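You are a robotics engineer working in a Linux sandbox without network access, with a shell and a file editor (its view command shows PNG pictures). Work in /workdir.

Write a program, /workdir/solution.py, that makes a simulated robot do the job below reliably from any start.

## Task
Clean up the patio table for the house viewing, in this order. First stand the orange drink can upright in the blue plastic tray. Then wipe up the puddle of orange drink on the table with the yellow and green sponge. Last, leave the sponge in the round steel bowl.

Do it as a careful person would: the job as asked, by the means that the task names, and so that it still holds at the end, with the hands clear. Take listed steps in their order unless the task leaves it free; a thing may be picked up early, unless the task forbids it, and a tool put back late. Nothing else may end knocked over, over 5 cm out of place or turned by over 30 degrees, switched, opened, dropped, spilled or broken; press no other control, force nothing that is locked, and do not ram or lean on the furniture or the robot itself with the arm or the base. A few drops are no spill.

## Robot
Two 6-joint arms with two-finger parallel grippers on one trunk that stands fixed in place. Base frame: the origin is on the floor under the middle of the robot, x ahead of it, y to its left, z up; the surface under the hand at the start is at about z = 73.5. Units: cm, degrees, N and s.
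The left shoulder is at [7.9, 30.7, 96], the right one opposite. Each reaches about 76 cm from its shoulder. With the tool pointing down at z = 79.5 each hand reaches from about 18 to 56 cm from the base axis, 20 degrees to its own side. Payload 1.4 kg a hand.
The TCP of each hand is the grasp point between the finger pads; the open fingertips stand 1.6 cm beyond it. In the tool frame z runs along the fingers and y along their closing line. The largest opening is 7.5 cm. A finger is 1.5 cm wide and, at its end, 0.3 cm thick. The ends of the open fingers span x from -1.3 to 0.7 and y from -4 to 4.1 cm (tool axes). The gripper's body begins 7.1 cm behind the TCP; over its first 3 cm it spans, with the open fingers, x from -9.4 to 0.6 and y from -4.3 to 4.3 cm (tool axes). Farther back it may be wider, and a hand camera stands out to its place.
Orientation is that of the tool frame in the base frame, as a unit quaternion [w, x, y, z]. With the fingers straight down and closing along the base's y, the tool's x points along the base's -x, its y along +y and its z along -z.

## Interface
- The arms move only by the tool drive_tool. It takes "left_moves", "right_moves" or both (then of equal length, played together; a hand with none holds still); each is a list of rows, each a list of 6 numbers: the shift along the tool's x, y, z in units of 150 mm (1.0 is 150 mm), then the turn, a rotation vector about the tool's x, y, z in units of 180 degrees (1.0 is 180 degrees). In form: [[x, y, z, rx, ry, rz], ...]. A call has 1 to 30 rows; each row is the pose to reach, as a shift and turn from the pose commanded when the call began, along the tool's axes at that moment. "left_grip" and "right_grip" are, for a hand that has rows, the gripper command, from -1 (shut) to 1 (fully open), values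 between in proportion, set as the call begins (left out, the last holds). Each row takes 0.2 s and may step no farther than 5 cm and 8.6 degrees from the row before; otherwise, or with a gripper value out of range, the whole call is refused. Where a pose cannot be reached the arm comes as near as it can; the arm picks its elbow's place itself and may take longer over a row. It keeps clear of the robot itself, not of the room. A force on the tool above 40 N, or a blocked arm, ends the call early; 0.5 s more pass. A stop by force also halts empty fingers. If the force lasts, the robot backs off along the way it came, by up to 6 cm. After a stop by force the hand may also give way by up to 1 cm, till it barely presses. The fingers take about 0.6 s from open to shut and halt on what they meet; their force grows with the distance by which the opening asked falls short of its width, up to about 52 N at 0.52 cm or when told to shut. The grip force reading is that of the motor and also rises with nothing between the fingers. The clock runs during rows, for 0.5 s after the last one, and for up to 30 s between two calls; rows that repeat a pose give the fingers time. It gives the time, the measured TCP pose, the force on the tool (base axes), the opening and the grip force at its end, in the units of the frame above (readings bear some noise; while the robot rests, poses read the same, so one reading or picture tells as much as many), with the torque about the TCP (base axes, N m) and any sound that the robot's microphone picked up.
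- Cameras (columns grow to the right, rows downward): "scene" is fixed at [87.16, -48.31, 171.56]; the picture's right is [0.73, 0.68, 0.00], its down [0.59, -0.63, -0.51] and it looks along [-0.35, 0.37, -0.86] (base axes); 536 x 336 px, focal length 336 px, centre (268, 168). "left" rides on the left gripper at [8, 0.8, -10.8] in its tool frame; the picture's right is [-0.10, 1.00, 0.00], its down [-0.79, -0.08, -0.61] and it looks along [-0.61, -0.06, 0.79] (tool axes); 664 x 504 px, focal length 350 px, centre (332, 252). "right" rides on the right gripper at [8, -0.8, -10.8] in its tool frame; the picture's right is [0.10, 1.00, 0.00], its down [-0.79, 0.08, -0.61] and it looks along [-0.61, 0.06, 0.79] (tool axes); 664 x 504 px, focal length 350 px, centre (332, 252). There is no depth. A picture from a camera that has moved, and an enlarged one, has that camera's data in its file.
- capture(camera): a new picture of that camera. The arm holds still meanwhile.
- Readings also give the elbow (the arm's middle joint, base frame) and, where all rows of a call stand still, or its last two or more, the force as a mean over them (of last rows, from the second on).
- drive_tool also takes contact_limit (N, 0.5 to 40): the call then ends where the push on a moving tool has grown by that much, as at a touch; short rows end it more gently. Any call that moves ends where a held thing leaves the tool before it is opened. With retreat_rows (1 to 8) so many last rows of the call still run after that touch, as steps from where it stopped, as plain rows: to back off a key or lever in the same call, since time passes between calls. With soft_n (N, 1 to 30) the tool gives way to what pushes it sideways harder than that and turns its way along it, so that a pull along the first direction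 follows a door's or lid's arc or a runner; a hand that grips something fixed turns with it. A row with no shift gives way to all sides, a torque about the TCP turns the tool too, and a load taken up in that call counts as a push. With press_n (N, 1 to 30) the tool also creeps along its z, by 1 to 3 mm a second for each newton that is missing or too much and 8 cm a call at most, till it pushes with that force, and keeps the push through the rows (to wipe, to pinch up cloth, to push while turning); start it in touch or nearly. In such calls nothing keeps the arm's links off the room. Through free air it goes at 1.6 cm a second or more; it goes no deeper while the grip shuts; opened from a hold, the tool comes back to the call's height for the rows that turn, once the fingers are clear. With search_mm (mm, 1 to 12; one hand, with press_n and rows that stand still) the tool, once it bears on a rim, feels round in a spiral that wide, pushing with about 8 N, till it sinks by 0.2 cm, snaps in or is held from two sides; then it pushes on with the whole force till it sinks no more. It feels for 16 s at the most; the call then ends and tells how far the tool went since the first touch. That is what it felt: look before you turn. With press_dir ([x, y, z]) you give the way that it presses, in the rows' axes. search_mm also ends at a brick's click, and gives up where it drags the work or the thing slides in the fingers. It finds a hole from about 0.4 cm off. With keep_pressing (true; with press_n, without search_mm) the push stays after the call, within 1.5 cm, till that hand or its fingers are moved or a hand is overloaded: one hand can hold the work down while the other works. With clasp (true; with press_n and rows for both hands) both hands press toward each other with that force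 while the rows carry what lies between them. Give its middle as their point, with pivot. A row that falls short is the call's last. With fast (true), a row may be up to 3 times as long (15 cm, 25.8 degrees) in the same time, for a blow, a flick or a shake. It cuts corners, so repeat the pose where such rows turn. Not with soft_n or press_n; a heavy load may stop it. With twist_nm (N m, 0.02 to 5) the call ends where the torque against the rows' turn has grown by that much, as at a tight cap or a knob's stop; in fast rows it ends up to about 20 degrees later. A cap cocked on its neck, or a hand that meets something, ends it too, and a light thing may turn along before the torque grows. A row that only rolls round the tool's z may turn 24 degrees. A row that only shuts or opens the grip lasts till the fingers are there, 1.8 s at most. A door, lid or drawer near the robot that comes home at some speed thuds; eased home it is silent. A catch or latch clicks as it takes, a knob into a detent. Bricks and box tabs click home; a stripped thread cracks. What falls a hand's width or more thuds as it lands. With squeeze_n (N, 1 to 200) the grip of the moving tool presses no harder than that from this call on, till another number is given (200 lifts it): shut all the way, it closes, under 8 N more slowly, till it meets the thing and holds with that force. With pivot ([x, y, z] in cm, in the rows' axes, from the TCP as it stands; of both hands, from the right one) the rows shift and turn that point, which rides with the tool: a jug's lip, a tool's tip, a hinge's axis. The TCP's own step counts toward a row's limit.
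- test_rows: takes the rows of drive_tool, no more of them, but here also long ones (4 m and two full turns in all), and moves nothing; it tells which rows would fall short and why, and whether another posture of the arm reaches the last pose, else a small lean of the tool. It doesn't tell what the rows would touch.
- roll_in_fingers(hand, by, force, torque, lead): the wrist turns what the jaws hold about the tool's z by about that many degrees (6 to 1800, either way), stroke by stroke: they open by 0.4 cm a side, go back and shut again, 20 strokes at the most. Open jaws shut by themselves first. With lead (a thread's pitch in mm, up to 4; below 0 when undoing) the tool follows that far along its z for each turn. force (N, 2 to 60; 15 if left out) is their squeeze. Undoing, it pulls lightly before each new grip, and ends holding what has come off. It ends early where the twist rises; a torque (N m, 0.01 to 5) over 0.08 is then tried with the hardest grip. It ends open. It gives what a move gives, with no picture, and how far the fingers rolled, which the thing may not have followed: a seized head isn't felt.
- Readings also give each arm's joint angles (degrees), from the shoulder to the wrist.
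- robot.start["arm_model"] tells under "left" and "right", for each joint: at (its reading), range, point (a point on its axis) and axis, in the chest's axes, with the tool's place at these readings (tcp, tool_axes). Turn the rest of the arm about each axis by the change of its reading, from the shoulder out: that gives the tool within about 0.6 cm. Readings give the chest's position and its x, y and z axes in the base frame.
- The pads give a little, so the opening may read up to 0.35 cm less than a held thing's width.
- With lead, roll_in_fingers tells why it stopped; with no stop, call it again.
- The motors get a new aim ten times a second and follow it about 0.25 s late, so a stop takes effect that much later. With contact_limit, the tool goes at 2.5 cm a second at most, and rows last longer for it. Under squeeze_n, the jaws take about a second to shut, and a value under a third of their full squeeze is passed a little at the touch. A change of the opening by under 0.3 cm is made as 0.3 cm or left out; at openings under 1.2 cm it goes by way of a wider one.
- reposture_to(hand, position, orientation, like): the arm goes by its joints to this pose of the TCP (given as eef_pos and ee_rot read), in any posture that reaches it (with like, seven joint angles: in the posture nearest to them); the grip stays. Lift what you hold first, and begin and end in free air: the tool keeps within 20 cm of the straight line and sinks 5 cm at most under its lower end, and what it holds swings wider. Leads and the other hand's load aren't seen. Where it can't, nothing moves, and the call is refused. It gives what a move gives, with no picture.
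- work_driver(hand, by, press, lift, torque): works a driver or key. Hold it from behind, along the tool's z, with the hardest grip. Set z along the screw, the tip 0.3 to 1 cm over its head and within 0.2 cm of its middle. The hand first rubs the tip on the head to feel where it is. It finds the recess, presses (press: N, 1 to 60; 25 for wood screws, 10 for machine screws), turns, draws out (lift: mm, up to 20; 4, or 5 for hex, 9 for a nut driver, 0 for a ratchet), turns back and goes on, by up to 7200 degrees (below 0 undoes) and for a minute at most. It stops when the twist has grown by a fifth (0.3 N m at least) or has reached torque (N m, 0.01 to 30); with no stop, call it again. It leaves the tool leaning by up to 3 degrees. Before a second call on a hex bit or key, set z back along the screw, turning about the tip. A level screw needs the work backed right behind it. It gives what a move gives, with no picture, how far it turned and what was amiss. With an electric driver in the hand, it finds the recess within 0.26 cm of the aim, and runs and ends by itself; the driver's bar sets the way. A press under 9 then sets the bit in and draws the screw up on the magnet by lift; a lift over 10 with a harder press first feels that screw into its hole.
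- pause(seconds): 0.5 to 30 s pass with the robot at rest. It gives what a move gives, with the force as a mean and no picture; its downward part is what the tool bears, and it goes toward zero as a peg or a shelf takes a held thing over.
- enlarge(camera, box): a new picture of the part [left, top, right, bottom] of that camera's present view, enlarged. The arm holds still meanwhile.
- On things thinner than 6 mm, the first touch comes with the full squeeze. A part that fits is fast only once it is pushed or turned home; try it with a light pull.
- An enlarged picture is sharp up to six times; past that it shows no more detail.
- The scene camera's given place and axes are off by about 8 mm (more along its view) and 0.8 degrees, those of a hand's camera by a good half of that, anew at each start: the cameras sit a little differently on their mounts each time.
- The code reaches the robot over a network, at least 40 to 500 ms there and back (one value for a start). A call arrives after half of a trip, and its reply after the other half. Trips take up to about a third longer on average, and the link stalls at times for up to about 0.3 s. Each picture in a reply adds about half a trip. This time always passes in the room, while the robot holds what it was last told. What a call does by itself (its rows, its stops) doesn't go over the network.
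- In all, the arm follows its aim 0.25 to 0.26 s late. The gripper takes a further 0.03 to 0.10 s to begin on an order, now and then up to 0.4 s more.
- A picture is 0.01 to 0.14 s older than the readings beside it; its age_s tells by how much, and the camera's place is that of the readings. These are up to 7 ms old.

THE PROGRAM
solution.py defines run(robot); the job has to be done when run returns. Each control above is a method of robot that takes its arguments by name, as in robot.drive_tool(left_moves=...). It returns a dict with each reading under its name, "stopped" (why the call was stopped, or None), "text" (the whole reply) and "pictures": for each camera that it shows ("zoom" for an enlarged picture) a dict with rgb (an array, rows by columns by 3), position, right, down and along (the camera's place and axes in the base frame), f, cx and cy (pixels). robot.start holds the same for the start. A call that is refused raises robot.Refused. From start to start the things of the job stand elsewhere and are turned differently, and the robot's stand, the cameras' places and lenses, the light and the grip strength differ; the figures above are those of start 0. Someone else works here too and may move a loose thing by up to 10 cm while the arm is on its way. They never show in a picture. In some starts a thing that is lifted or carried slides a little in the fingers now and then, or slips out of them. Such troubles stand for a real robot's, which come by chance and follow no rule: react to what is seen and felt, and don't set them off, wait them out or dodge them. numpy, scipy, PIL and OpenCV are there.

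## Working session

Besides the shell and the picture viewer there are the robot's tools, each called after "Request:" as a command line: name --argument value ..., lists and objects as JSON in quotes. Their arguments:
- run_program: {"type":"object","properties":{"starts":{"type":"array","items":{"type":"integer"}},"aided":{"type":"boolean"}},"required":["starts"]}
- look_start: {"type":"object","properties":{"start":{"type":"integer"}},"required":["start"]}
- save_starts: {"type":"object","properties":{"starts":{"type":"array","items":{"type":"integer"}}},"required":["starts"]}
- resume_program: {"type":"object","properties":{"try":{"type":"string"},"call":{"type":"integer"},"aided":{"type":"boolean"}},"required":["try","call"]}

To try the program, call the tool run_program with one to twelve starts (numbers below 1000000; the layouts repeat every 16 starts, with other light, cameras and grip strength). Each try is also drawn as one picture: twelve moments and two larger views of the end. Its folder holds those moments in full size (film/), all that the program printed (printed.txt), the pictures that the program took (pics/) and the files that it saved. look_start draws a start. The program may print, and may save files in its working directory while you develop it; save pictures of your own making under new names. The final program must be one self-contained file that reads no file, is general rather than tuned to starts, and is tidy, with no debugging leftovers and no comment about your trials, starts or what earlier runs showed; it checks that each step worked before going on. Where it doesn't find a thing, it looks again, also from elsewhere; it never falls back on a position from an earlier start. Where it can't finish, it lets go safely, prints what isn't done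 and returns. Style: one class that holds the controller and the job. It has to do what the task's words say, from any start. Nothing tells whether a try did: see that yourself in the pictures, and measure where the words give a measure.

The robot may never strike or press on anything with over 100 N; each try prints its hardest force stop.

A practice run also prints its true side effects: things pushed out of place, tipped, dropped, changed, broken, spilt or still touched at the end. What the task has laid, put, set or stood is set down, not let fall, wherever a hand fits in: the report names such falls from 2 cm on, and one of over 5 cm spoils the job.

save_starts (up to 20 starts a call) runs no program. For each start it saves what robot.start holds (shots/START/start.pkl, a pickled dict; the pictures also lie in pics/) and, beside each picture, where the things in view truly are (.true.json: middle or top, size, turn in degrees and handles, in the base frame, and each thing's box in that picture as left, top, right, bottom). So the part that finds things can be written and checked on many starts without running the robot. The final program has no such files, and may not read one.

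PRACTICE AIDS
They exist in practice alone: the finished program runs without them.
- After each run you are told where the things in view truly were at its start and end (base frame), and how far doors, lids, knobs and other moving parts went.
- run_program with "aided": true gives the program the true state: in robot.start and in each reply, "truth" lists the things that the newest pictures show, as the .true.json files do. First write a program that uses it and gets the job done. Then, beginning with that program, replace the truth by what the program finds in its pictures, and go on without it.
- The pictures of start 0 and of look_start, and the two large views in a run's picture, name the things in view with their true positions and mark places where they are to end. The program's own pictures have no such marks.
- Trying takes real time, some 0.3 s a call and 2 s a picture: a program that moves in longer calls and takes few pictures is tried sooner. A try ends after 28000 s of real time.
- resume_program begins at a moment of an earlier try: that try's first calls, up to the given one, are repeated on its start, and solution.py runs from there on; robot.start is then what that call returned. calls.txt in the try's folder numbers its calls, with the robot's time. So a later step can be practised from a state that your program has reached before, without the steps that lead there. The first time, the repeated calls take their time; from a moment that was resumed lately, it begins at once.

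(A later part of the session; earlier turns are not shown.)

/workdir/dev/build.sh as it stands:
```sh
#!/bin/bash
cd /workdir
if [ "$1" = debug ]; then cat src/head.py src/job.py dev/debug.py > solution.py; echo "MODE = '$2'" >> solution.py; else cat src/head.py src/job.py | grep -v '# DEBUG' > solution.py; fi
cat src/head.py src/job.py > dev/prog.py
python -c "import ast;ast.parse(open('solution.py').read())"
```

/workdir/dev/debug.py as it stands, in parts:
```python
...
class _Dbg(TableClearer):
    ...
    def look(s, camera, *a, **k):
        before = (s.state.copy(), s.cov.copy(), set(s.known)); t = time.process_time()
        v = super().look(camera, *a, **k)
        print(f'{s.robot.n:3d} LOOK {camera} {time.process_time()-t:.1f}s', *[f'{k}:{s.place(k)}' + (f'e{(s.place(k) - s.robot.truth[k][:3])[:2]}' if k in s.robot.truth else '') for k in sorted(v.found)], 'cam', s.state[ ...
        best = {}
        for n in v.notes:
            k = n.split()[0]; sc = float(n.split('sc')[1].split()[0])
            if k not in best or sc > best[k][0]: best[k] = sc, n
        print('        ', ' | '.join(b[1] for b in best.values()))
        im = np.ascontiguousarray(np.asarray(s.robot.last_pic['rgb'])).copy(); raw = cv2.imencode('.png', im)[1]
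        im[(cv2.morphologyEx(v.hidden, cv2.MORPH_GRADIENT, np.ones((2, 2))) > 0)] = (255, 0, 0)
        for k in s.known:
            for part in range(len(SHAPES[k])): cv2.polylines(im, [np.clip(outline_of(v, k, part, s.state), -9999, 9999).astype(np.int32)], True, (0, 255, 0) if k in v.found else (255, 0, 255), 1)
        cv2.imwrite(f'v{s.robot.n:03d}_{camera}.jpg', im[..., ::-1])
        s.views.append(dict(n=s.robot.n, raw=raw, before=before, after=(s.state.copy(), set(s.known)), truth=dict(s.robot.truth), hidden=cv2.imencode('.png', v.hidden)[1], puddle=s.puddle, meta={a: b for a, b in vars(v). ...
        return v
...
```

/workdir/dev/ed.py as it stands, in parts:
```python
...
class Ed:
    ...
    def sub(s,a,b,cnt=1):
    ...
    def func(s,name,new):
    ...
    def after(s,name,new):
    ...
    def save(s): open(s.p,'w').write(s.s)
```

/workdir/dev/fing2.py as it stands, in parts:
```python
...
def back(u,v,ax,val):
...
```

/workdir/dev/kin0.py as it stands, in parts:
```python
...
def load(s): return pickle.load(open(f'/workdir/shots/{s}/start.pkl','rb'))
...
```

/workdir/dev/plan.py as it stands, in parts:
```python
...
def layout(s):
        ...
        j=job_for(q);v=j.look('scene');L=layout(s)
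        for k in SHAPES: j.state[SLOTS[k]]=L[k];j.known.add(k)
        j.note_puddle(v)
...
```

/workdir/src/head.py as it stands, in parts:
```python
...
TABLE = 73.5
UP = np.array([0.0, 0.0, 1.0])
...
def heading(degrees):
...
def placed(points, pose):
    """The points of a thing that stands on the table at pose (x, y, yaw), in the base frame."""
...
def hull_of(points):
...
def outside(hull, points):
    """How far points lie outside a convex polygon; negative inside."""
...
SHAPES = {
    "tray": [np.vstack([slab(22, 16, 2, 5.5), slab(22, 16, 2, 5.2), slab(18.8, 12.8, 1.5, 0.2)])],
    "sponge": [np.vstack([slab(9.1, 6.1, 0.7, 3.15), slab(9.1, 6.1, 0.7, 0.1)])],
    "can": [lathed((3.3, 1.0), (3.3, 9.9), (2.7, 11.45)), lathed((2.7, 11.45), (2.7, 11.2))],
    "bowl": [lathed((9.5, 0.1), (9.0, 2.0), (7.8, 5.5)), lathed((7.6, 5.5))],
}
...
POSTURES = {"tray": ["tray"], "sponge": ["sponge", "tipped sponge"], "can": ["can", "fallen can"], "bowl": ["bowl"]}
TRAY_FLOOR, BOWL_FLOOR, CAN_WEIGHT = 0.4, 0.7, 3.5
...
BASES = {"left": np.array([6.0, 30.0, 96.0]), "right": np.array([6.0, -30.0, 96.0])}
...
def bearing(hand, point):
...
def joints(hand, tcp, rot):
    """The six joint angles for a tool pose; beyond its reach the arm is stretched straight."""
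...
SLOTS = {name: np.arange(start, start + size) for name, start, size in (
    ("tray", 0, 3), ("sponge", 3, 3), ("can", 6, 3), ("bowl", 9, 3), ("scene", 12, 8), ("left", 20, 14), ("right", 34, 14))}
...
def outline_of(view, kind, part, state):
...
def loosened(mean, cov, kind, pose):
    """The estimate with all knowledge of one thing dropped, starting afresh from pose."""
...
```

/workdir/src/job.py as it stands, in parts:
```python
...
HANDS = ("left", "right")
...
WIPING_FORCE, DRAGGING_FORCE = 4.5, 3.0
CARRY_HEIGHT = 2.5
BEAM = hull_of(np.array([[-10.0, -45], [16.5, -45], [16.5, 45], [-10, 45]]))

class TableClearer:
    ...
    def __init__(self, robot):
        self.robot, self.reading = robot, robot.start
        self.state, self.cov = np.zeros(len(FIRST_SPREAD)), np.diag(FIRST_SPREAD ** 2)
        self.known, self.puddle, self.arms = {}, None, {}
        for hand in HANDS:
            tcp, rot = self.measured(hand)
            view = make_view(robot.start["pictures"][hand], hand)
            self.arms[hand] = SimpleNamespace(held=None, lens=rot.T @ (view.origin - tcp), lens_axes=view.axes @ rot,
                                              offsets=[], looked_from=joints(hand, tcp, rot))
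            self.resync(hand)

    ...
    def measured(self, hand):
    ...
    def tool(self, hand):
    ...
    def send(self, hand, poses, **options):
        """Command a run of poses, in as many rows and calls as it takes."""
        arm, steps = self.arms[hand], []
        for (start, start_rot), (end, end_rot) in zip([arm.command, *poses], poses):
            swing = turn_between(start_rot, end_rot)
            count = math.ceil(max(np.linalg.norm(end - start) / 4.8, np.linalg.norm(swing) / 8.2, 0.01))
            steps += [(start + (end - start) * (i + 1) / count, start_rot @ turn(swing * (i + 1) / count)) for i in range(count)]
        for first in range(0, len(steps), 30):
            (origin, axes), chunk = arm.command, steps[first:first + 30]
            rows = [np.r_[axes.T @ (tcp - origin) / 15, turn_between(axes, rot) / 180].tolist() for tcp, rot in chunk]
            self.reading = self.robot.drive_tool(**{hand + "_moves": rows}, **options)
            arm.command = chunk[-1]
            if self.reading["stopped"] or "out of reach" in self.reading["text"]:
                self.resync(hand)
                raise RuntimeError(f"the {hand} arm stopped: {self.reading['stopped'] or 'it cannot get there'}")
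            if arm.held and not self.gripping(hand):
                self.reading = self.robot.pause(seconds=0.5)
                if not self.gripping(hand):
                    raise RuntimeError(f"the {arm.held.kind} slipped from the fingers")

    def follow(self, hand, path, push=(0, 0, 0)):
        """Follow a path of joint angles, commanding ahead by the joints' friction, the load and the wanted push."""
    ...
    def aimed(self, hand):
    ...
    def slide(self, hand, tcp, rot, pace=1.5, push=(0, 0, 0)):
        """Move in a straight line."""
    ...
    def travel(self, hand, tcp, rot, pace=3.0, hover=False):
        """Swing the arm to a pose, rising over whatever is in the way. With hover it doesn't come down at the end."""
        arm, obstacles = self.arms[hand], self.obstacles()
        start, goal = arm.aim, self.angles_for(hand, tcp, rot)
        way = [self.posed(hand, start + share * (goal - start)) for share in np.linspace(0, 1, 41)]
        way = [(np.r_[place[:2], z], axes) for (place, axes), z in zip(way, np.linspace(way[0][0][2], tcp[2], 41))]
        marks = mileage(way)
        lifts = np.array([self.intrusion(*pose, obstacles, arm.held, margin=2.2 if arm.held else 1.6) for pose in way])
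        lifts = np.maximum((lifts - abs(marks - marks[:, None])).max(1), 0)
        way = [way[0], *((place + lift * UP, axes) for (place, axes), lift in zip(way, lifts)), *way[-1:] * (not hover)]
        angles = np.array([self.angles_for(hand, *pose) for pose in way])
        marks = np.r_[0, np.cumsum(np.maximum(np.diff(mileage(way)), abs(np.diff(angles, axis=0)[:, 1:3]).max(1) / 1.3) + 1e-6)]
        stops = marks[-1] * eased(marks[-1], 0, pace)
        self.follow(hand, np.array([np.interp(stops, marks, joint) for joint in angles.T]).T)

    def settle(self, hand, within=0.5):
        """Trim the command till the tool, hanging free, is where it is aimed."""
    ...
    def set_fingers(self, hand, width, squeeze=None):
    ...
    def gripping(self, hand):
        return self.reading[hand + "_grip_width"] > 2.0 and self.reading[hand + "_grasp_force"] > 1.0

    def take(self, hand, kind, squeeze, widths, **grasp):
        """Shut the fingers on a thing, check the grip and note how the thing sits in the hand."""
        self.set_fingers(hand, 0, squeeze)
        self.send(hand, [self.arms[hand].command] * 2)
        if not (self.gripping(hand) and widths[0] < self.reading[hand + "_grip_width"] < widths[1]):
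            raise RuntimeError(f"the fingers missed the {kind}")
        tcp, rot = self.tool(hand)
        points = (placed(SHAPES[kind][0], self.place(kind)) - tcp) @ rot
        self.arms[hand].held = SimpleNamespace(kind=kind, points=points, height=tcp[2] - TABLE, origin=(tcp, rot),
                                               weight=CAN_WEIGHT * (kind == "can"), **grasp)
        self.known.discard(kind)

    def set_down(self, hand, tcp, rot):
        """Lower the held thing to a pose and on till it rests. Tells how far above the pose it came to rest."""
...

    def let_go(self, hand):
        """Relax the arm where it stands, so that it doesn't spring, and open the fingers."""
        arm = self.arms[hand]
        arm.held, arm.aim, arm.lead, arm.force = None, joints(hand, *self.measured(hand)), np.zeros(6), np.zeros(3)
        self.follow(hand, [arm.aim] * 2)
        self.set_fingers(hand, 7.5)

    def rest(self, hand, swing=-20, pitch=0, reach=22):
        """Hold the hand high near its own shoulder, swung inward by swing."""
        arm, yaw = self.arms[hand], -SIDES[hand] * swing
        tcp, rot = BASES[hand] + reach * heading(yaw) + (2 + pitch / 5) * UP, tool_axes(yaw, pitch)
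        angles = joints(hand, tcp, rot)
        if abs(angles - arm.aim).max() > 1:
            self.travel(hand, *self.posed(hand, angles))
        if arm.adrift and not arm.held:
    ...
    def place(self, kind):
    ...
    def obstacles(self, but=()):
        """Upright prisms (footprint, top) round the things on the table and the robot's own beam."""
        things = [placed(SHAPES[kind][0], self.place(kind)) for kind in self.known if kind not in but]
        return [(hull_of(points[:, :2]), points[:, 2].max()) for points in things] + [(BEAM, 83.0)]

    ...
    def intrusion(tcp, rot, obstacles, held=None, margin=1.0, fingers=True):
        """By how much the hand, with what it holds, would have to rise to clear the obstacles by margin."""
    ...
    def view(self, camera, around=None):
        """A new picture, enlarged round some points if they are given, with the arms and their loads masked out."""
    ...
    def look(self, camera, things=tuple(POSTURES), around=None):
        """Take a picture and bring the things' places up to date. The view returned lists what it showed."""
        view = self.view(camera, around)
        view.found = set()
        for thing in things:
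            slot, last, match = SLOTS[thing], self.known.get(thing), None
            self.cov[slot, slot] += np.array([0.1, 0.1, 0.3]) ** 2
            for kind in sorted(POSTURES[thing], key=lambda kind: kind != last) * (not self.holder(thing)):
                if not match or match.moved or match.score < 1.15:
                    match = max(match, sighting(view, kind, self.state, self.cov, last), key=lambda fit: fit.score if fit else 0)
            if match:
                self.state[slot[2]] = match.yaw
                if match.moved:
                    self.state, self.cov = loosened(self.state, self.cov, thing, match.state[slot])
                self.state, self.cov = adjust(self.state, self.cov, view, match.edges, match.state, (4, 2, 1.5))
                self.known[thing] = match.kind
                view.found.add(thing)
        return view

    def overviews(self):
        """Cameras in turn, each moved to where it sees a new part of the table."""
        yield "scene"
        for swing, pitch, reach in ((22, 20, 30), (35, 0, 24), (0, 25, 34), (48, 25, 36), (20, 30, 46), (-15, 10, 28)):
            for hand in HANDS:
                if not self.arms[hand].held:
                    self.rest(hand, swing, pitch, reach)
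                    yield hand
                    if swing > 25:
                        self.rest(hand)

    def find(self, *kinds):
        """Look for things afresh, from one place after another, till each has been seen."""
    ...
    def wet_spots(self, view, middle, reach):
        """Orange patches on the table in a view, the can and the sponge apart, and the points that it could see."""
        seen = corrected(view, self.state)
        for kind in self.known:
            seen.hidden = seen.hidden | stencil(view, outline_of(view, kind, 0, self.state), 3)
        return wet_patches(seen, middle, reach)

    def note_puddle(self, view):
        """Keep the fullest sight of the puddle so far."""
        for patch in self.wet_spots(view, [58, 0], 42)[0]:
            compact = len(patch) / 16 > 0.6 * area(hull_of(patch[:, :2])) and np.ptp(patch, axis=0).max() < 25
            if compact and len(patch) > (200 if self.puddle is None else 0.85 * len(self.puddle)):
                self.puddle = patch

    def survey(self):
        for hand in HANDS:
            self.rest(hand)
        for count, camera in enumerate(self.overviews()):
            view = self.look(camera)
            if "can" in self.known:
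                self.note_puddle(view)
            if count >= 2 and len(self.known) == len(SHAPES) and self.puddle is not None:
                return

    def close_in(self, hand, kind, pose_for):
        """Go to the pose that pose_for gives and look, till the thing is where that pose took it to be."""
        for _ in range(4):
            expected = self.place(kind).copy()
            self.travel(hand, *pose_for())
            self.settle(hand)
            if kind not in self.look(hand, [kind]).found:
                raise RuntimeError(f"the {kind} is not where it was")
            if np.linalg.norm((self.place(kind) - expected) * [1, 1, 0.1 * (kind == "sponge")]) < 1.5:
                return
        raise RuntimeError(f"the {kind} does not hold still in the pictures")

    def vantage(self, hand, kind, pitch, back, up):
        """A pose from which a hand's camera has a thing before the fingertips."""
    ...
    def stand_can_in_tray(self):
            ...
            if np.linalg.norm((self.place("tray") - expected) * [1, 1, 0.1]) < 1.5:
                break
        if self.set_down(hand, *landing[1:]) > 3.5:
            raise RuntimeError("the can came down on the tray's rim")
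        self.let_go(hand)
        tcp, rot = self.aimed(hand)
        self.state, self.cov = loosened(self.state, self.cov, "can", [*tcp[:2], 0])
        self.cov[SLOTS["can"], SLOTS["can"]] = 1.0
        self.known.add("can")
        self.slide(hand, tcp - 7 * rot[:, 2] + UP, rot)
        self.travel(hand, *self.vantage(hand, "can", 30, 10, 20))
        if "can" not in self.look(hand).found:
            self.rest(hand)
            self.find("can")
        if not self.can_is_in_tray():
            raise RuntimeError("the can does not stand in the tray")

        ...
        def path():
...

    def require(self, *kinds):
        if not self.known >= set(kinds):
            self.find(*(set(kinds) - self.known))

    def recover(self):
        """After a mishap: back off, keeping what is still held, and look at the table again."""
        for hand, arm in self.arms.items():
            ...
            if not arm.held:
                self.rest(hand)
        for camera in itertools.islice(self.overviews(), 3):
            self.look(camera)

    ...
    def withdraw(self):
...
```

```bash
cd /workdir; python - <<'E'
import sys; sys.path.insert(0,'dev')
from ed import Ed
e=Ed('src/job.py')
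e.sub('''        self.known, self.puddle, self.arms = {}, None, {}
''','''        self.known, self.doubted, self.puddle, self.arms = {}, set(POSTURES), None, {}
''')
e.sub('''        points = (placed(SHAPES[kind][0], self.place(kind)) - tcp) @ rot
''','''        points = (self.body(kind) - tcp) @ rot
''')
e.sub('''        self.known.discard(kind)
''','''        del self.known[kind]
        self.doubted.add(kind)
''')
e.after('place','''
    def body(self, kind):
        return placed(SHAPES[self.known[kind]][0], self.place(kind))
''')
e.sub('''[placed(SHAPES[kind][0], self.place(kind)) for kind in self.known if kind not in but]''','''[self.body(kind) for kind in self.known if kind not in but]''')
e.sub('''                view.found.add(thing)
        return view
''','''                view.found.add(thing)
        self.doubted -= view.found
        return view
''')
e.func('find','''
    def require(self, *things):
        """Look for those things whose place is in doubt, from one place after another, till each has been seen."""
        cameras = enumerate(self.overviews())
        while missing := self.doubted.intersection(things):
            count, camera = next(cameras, (None, None))
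            if not camera:
                raise RuntimeError(f"cannot find the {' or the '.join(sorted(missing))}")
            if count == 1:
                self.known = {thing: kind for thing, kind in self.known.items() if thing not in missing}
            self.look(camera)
''')
i=e.s.rindex('    def require(self, *kinds):'); j=e.s.index('    def recover')
e.s=e.s[:i]+e.s[j:]
e.sub('''        for kind in self.known:
            seen.hidden''','''        for kind in self.known.values():
            seen.hidden''')
e.sub('len(self.known) == len(SHAPES)','not self.doubted')
e.sub('''        self.known.add("can")
''','''        self.known["can"] = "can"
''')
e.sub('''            self.rest(hand)
            self.find("can")
''','''            self.rest(hand)
            self.require("can")
''')
e.sub('''        for camera in itertools.islice(self.overviews(), 3):
''','''        self.doubted = set(POSTURES)
        for camera in itertools.islice(self.overviews(), 3):
''')
e.save()
e=Ed('dev/debug.py')
e.sub('set(s.known)); t','dict(s.known)); t')
e.sub('for k in s.known:\n            for part in range(len(SHAPES[k])): cv2.polylines(im, [np.clip(outline_of(v, k, part, s.state), -9999, 9999).astype(np.int32)], True, (0, 255, 0) if k in v.found','for th, k in s.known.items():\n            for part in range(len(SHAPES[k])): cv2.polylines(im, [np.clip(outline_of(v, k, part, s.state), -9999, 9999).astype(np.int32)], True, (0, 255, 0) if th in v.found')
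e.sub('after=(s.state.copy(), set(s.known))','after=(s.state.copy(), dict(s.known))')
e.sub("f'{k}:{s.place(k)}'","f'{s.known[k]}:{s.place(k)}'")
e.save()
e=Ed('dev/plan.py')
e.sub('for k in SHAPES: j.state[SLOTS[k]]=L[k];j.known.add(k)','for k in POSTURES: j.state[SLOTS[k]]=L[k];j.known[k]=k')
e.save()
E
dev/build.sh debug; cd dev; export OMP_NUM_THREADS=1; python plan.py; python - <<'E'
from plan import *
for s in range(16):
    L=layout(s); print(s,*[f"{k[:4]} {v.round().astype(int)} r{min(np.hypot(*(v[:2]-b[:2])) for b in BASES.values()):.0f}" for k,v in L.items()])
E
```

```text
0 can right p65 sw0 land 1.1 0.1s | sponge right p15 cover 0.99 n3 drag None None None tilt 0 0.2s pud [ 56.4 -16.5] 95 shaker False
1 can left p60 sw0 land 0.5 0.1s | sponge right p25 cover 1.00 n3 drag None None None tilt 0 0.4s pud [57.  -8.8] 95 shaker False
2 can left p40 sw0 land 0.0 0.0s | sponge left p45 cover 1.00 n3 drag [-5.4  1.4] [-14.  75.  47.   4.  -0.   0.] [-0.  0.] tilt 8 0.5s pud [60.9 12.4] 81 shaker False
3 can right p70 sw45 land 2.4 0.2s | sponge right p20 cover 1.00 n3 drag None None None tilt 0 0.2s pud [ 56.7 -17.6] 96 shaker False
4 can left p70 sw0 land 1.1 0.3s | sponge right p35 cover 1.00 n3 drag None None None tilt 0 0.3s pud [ 51.9 -12.8] 95 shaker False
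5 can left p40 sw0 land 0.0 0.0s | sponge left p40 cover 1.00 n3 drag [-4.2  3.6] [-25.  77.  38.  15.   0.  -0.] [-1.  1.] tilt 0 0.8s pud [60.5 11.7] 93 shaker False
6 can left p40 sw0 land 0.0 0.0s | sponge right p10 cover 1.00 n2 drag None None None tilt 0 0.0s pud [48.8 -7.3] 55 shaker False
7 can left p40 sw0 land 0.0 0.0s | sponge left p10 cover 1.00 n3 drag [-19.9   1. ] [-3. 75. 47.  4. -0.  0.] [-0. -0.] tilt 0 0.4s pud [52.4 27.2] 100 shaker False
8 can left p65 sw0 land 0.1 0.2s | sponge right p25 cover 1.00 n3 drag [-8.5  0.2] [-2. 75. 34. 36. -0.  0.] [-0.  0.] tilt 0 0.4s pud [ 57.8 -14.3] 104 shaker False
9 can left p45 sw0 land 0.4 0.1s | sponge right p30 cover 1.00 n3 drag None None None tilt 0 0.4s pud [51.6 -7.9] 100 shaker False
10 can right p65 sw0 land 0.5 0.2s | sponge right p20 cover 1.00 n3 drag [-13.9  -3.6] [-1. 67. 52. 21. -0.  0.] [ 1. -4.] tilt 0 0.6s pud [ 57.1 -15.5] 95 shaker False
11 can left p55 sw0 land 0.1 0.2s | sponge right p10 cover 1.00 n3 drag None None None tilt 0 0.0s pud [ 51.3 -13.2] 101 shaker False
12 can left p60 sw0 land 0.1 0.1s | sponge right p10 cover 1.00 n3 drag None None None tilt 0 0.1s pud [ 49.5 -11.4] 72 shaker False
13 can right p70 sw0 land 1.1 0.3s | sponge right p20 cover 1.00 n3 drag None None None tilt 0 0.2s pud [ 56.8 -12.2] 64 shaker False
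14 can right p80 sw0 land 3.0 0.2s | sponge right p25 cover 1.00 n3 drag [-12.   16.4] [-8. 80. 35. 10.  1. -1.] [-6. 13.] tilt 0 0.6s pud [ 60.7 -20.5] 85 shaker False
15 can left p40 sw0 land 0.0 0.0s | sponge left p10 cover 1.00 n3 drag [-19.3   5. ] [-15.  75.  46.   4.  -0.  -0.] [-0. -0.] tilt 0 0.7s pud [51.9 19.5] 101 shaker False
0 can [62  9 50] r60 tray [  80  -25 -132] r75 spon [ 48 -30  84] r42 bowl [  36  -10 -129] r36
1 can [55  6 35] r55 tray [ 75  10 113] r72 spon [ 63 -24 156] r57 bowl [ 42 -26 180] r36 drin [55  6  0] r55
2 can [ 41  10 -93] r41 tray [ 65  37 -78] r59 spon [ 72  13 147] r68 bowl [  62  -10 -135] r60 drin [42 10  0] r41
3 can [51  1  4] r54 tray [ 83 -24 -40] r77 spon [ 56 -37  -6] r50 bowl [ 36 -12  54] r35 drin [51  1  0] r53
4 can [51  5 64] r52 tray [78  6 18] r76 spon [ 67 -27  19] r61 bowl [ 34 -27 100] r28 drin [51  5  0] r51
5 can [  42   30 -179] r36 tray [66 34  5] r60 spon [ 68   2 157] r68 bowl [  56  -10 -133] r54 drin [42 29  0] r36
6 can [  51    4 -105] r52 tray [66 17 95] r62 spon [ 54 -26 152] r48 bowl [ 37 -26 180] r31 drin [52  4  0] r53
7 can [ 37  32 -43] r31 tray [58 56 61] r58 spon [ 74  27 140] r68 bowl [48  5 54] r49 drin [38 32  0] r32
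8 can [ 50  12 -89] r47 tray [ 76   8 143] r73 spon [ 68 -32  58] r62 bowl [ 41 -27 177] r36 drin [50 12  0] r48
9 can [48 15 11] r44 tray [68 10 69] r65 spon [ 64 -15  45] r60 bowl [ 37 -26 180] r31 drin [48 16  0] r44
10 can [ 50   6 151] r50 tray [ 76  -7 144] r73 spon [ 68 -31 101] r62 bowl [ 38 -31  77] r32 drin [50  5  0] r50
11 can [52  3 58] r53 tray [ 72   6 135] r70 spon [ 56 -35   3] r50 bowl [ 37 -31 180] r31 drin [51  3  0] r53
12 can [ 51  17 -82] r47 tray [ 75  15 -10] r71 spon [ 54 -22 125] r48 bowl [ 37 -26 180] r31 drin [52 17  0] r47
13 can [48 15 58] r44 tray [  75    0 -115] r75 spon [ 59 -23 177] r53 bowl [ 42 -31 180] r36 drin [47 15  0] r44
14 can [61  3 85] r61 tray [ 82 -16  97] r78 spon [ 76 -39  15] r70 bowl [ 42 -34  90] r36
15 can [ 38  35 144] r32 tray [54 50 58] r52 spon [72 13 47] r69 bowl [ 46   2 -42] r49 drin [37 34  0] r32
```

```bash
cd /workdir; for r in runs/01[2-5]_*; do n=$(grep -c held $r/out.txt); [ $n -gt 0 ] && echo "$(basename $r): $(grep -E 'stand_can|pick_can' $r/out.txt | grep held | sed -E 's/^ *([0-9]+) .* g ([0-9.]+) ([0-9.]+) .*held \[ *([-0-9.]+) +([-0-9.]+) +([-0-9.]+) *\] ([0-9.]+).*/\1:\6,\7,g\2/' | tr '\n' ' ' | cut -c1-210)"; done
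```

```text
012_start0: 19:-2.3,0.0,g6.45 20:-13.8,90.0,g0.45 
013_start1: 19:-2.2,1.0,g6.44 20:0.8,3.0,g6.44 22:-2.2,1.0,g6.44 23:-2.2,0.0,g6.44 24:-2.2,0.0,g6.44 
013_start15: 20:-2.1,0.0,g6.38 21:-2.3,0.0,g6.38 23:-2.2,1.0,g6.38 24:-2.2,1.0,g6.38 25:-2.1,1.0,g6.38 
013_start3: 23:-2.3,1.0,g6.32 24:-2.9,5.0,g6.24 26:-3.,4.0,g6.24 27:-2.7,4.0,g6.24 28:-2.7,2.0,g6.24 
014_start14: 
014_start15: 
014_start7: 
015_start0: 19:-4.2,0.0,g6.42 21:-4.,2.0,g6.36 23:-4.1,2.0,g6.36 24:-3.9,0.0,g6.36 25:-3.8,0.0,g6.36 
015_start10: 20:-2.5,0.0,g6.37 23:-2.8,0.0,g6.37 25:-2.6,0.0,g6.37 26:-2.4,0.0,g6.37 27:-2.3,0.0,g6.37 
015_start11: 39:-1.9,0.0,g6.44 42:-2.,0.0,g6.44 44:-2.1,0.0,g6.44 45:-2.,0.0,g6.44 46:-1.9,0.0,g6.44 
015_start12: 20:-2.1,0.0,g6.21 21:-6.7,0.0,g3.21 43:-2.4,1.0,g6.29 46:-2.5,0.0,g6.29 47:-2.5,1.0,g6.29 49:-2.4,1.0,g6.29 50:-2.3,1.0,g6.26 51:-2.2,0.0,g6.26 
015_start13: 75:-2.4,0.0,g6.4 77:-2.1,1.0,g6.4 78:-2.1,1.0,g6.4 80:-2.1,1.0,g6.4 81:-1.9,0.0,g6.4 82:-1.8,0.0,g6.4 
015_start2: 59:-2.2,1.0,g6.33 60:-6.5,0.0,g0.93 81:-2.3,1.0,g6.25 83:-2.3,1.0,g6.25 85:-2.2,1.0,g6.25 86:-2.1,1.0,g6.25 87:-2.1,1.0,g6.25 
015_start4: 20:-2.1,0.0,g6.36 23:-2.3,1.0,g6.36 24:-2.3,0.0,g6.36 25:-2.2,1.0,g6.36 26:-2.1,5.0,g6.36 34:-2.7,3.0,g6.36 35:-2.4,3.0,g6.36 36:-2.4,2.0,g6.36 37:-2.4,3.0,g6.36 38:-2.4,2.0,g6.36 40:-2.4,3.0,g6.36 41:-2.2,1.0,
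015_start5: 20:-2.1,0.0,g6.42 23:-2.3,0.0,g6.42 25:-2.2,1.0,g6.42 26:-2.,0.0,g6.42 27:-2.1,0.0,g6.42 
015_start6: 39:-2.3,1.0,g6.36 41:-2.2,1.0,g6.36 43:-2.1,1.0,g6.36 44:-2.1,1.0,g6.36 45:-2.,0.0,g6.36 
015_start8: 19:-2.,1.0,g6.24 22:-2.4,3.0,g6.2 23:-2.4,2.0,g6.2 25:-2.4,2.0,g6.2 26:-2.2,2.0,g6.2 27:-2.1,2.0,g6.2 
015_start9: 20:-2.3,0.0,g6.25 23:-2.4,0.0,g6.25 25:-2.4,1.0,g6.25 26:-2.3,1.0,g6.25 27:-2.2,0.0,g6.25 
```

```bash
cd /workdir/dev; cat > land.py <<'E'
import sys,pickle,glob,re,numpy as np
np.set_printoptions(precision=1,suppress=True,linewidth=200)
N={'drink can':'can','blue plastic tray':'tray','sponge':'sponge','dog bowl':'bowl'}
for pat in sys.argv[1:]:
  for f in sorted(glob.glob(f'/workdir/runs/{pat}/log.pkl')):
    d=pickle.load(open(f,'rb'));txt=open(f.replace('log.pkl','out.txt')).read().split('\n')
    ns=[l for l in txt if 'set_down' in l and 'held' in l and 'stand_can' in l]
    if not ns: continue
    n=int(ns[-1].split()[0]);at=np.array(re.search(r'at \[(.*?)\]',ns[-1])[1].split(),float);held=np.array(re.search(r'held \[(.*?)\]',ns[-1])[1].split(),float)
    vs=d['views'];b=[v for v in vs if v['n']<n][-1];a=[v for v in vs if v['n']>n]
    def rel(p,t): c,s=np.cos(np.radians(t[2])),np.sin(np.radians(t[2]));q=p[:2]-t[:2];return np.array([c*q[0]+s*q[1],-s*q[0]+c*q[1]])
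    T=b['truth']['tray'];E=b['after'][0][:3].copy();E[2]=T[2]+(E[2]-T[2]+90)%180-90
    print(f.split('/')[-2],'thought',rel(at,E),'true',rel(at+held,T),'err',rel(at+held,T)-rel(at,E),'end',a and rel(a[0]['truth']['can'],a[0]['truth']['tray']),'tray moved',a and (a[0]['truth']['tray']-T)[:3])
E
python land.py '01[35]_*'
```

```text
013_start1 thought [2.9 0.1] true [3.2 0.7] err [0.4 0.6] end [3.2 0.7] tray moved [0. 0. 0.]
013_start15 thought [-0.1 -0. ] true [-0.7  0.6] err [-0.6  0.6] end [-0.8  0.6] tray moved [0. 0. 0.]
013_start3 thought [-3. -1.] true [-4.7 -0.9] err [-1.7  0. ] end [-4.6 -0.7] tray moved [0. 0. 0.]
015_start0 thought [ 1.4 -0.8] true [ 1.3 -1.3] err [-0.1 -0.5] end [ 1.2 -1.3] tray moved [0. 0. 0.]
015_start10 thought [0.2 0.7] true [1.1 0.5] err [ 0.9 -0.1] end [1.1 0.5] tray moved [0. 0. 0.]
015_start11 thought [ 3. -0.] true [2.9 0.4] err [-0.1  0.4] end [2.9 0.4] tray moved [0. 0. 0.]
015_start12 thought [-1.3 -0.1] true [-2.3 -0.3] err [-0.9 -0.2] end [-2.3 -0.3] tray moved [0. 0. 0.]
015_start13 thought [ 3.1 -0.7] true [ 2.9 -1.4] err [-0.2 -0.7] end [ 2.8 -1.5] tray moved [0. 0. 0.]
015_start2 thought [ 0.1 -0.1] true [ 0.6 -1.1] err [ 0.5 -1.1] end [ 0.6 -1.1] tray moved [0. 0. 0.]
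015_start4 thought [-2.3 -0. ] true [-2.5  1. ] err [-0.2  1.1] end [-2.3  0.9] tray moved [0. 0. 0.]
015_start5 thought [0.1 0.2] true [ 0.1 -0.3] err [-0.  -0.5] end [ 0.1 -0.3] tray moved [0. 0. 0.]
015_start6 thought [-0.2  0.1] true [0.5 0.9] err [0.6 0.7] end [0.5 1. ] tray moved [0. 0. 0.]
015_start8 thought [ 1.6 -0.4] true [2.6 1.2] err [1.  1.6] end [2.5 1.4] tray moved [0. 0. 0.]
015_start9 thought [0.1 0.2] true [-0.7  0.8] err [-0.8  0.6] end [-0.7  0.8] tray moved [0. 0. 0.]
```

```bash
cd /workdir; cp src/job.py dev/job_v1.py; cp src/head.py dev/head_v1.py; python - <<'E'
import sys; sys.path.insert(0,'dev')
from ed import Ed
e=Ed('src/job.py')
e.sub('''        self.known, self.doubted, self.puddle, self.arms = {}, set(POSTURES), None, {}
''','''        self.known, self.doubted = {}, set(POSTURES)  # the posture of each thing on the table; those to look for
        self.puddle, self.ground, self.arms = None, None, {}
''')
e.sub('''        lifts = np.array([self.intrusion(*pose, obstacles, arm.held, margin=2.2 if arm.held else 1.6) for pose in way])
''','''        lifts = np.array([self.intrusion(*pose, obstacles, arm.held, margin=2.6 if arm.held else 1.6) for pose in way])
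        if arm.held:
            lifts = np.maximum(lifts, [TABLE + 1.5 - (place + arm.held.points @ axes.T)[:, 2].min() for place, axes in way])
''')
e.sub('self.reading[hand + "_grip_width"] > 2.0 and','self.reading[hand + "_grip_width"] > 1.5 and')
e.func('take','''
    def take(self, hand, thing, pitch, squeeze, widths):
        """Shut the fingers on a thing, check the grip, note how the thing sits in the hand and lift it off the table."""
        self.set_fingers(hand, 0, squeeze)
        self.send(hand, [self.arms[hand].command] * 2)
        if not (self.gripping(hand) and widths[0] < self.reading[hand + "_grip_width"] < widths[1]):
            raise RuntimeError(f"the fingers missed the {thing}")
        tcp, rot = self.tool(hand)
        self.arms[hand].held = SimpleNamespace(thing=thing, kind=self.known[thing], points=(self.body(thing) - tcp) @ rot, pitch=pitch,
                                               height=tcp[2] - TABLE, origin=(tcp, rot), weight=CAN_WEIGHT * (thing == "can"))
        del self.known[thing]
        tcp, rot = self.aimed(hand)
        self.slide(hand, tcp + CARRY_HEIGHT * UP, rot, pace=0.6)
''')
e.sub('{arm.held.kind} slipped','{arm.held.thing} slipped')
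e.func('let_go','''
    def let_go(self, hand):
        """Relax the arm where it stands, so that it doesn't spring, open the fingers and draw them back."""
        arm, (tcp, rot) = self.arms[hand], self.tool(hand)
        if arm.held:
            thing = arm.held.thing
            self.state, self.cov = loosened(self.state, self.cov, thing, [*tcp[:2], math.degrees(math.atan2(-rot[0, 1], rot[1, 1]))])
            self.cov[SLOTS[thing], SLOTS[thing]] = 1, 1, 25
            self.known[thing] = arm.held.kind
            self.doubted.add(thing)
        arm.held, arm.aim, arm.lead, arm.force = None, joints(hand, *self.measured(hand)), np.zeros(6), np.zeros(3)
        self.follow(hand, [arm.aim] * 2)
        self.set_fingers(hand, 7.5)
''')
e.after('let_go','''
    def put_down(self, hand, tcp, rot):
        """Carry the held thing to a free place on the table and leave it there."""
        self.travel(hand, tcp + CARRY_HEIGHT * UP, rot, pace=CARRY_PACE, hover=True)
        self.set_down(hand, tcp, rot)
        self.let_go(hand)
        self.slide(hand, tcp - 7 * rot[:, 2] + UP, rot)
''')
e.sub(', open the fingers and draw them back.',', and open the fingers.')
e.sub('CARRY_HEIGHT = 2.5\n','CARRY_HEIGHT, CARRY_PACE = 2.5, 1.3\nPITCHES = {"can": range(40, 85, 5), "sponge": range(10, 55, 5)}\n')
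e.after('fits','''
    def free_spots(self, room, near):
        """Dry points of the table that have this much room round them, the nearest first."""
        spots = np.stack(np.meshgrid(np.arange(20, 90, 3.0), np.arange(-69, 70, 3.0), TABLE), -1).reshape(-1, 3)
        spots = spots[outside(self.ground, spots[:, :2]) < -1.5]
        for footprint in [footprint for footprint, _ in self.obstacles()] + [hull_of(self.puddle[:, :2])]:
            spots = spots[outside(footprint, spots[:, :2]) > room]
        return spots[np.linalg.norm(spots[:, :2] - near[:2], axis=1).argsort()]

    def regrip(self, hand, serves):
        """Put the held thing down where it can be taken again by a hand, and at a pitch, that serves better."""
        held = self.arms[hand].held
        grasp = self.can_grasp if held.thing == "can" else self.sponge_grasp
        takers = [(taker, pitch) for pitch in PITCHES[held.thing] for taker in HANDS if serves(taker, pitch)]
        for spot, (taker, pitch) in itertools.product(self.free_spots(5.5, self.tool(hand)[0]), takers):
            pose = np.r_[spot[:2], bearing(taker, spot)]
            mine = grasp(hand, held.pitch, pose)
            if mine and all(grasp(taker, pitch, pose + shift * heading(pose[2])) for shift in (-2, 2)):
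                self.put_down(hand, *mine)
                self.rest(hand)
                raise RuntimeError(f"the {held.thing} has been put down for a better grip")
''')
e.func('survey','''
    def survey(self):
        """Find all the things and the puddle. The table is taken to reach as far as they do."""
        self.withdraw()
        for count, camera in enumerate(self.overviews()):
            self.note_puddle(self.look(camera))
            if count >= 2 and not self.doubted and self.puddle is not None:
                self.ground = hull_of(np.vstack([self.puddle, *map(self.body, self.known)])[:, :2])
                return
        raise RuntimeError(f"cannot find the {' or the '.join(sorted(self.doubted) or ['puddle'])}")
''')
e.sub('''        for patch in self.wet_spots(view, [58, 0], 42)[0]:
''','''        for patch in self.wet_spots(view, [58, 0], 42)[0] if "can" not in self.doubted else ():
''')
e.func('close_in','''
    def close_in(self, hand, thing, pose_for):
        """Go to the pose that pose_for gives and look, till the thing is where that pose took it to be."""
        for _ in range(4):
            expected = self.place(thing).copy()
            self.travel(hand, *pose_for())
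            self.settle(hand)
            if thing not in self.look(hand, [thing]).found:
                raise RuntimeError(f"the {thing} is not where it was")
            shift = np.linalg.norm((self.place(thing) - expected) * [1, 1, 0.1 * (thing == "sponge")])
            if shift < 1.5:
                return
            if shift > 4:
                break
        raise RuntimeError(f"the {thing} has been moved")
''')
e.after('vantage','''
    def inspect(self, hand, thing, *vantage):
        """Look at a thing from near. Tells how far it is from where it was taken to be."""
        before = self.place(thing).copy()
        self.travel(hand, *self.vantage(hand, thing, *vantage))
        view = self.look(hand)
        if thing not in view.found:
            raise RuntimeError(f"the {thing} is not where it was")
        return np.linalg.norm((self.place(thing) - before)[:2])
''')
e.save()
E
grep -n "def can_grasp" src/job.py
```

```text
394:    def can_grasp(self, hand, pitch):
```

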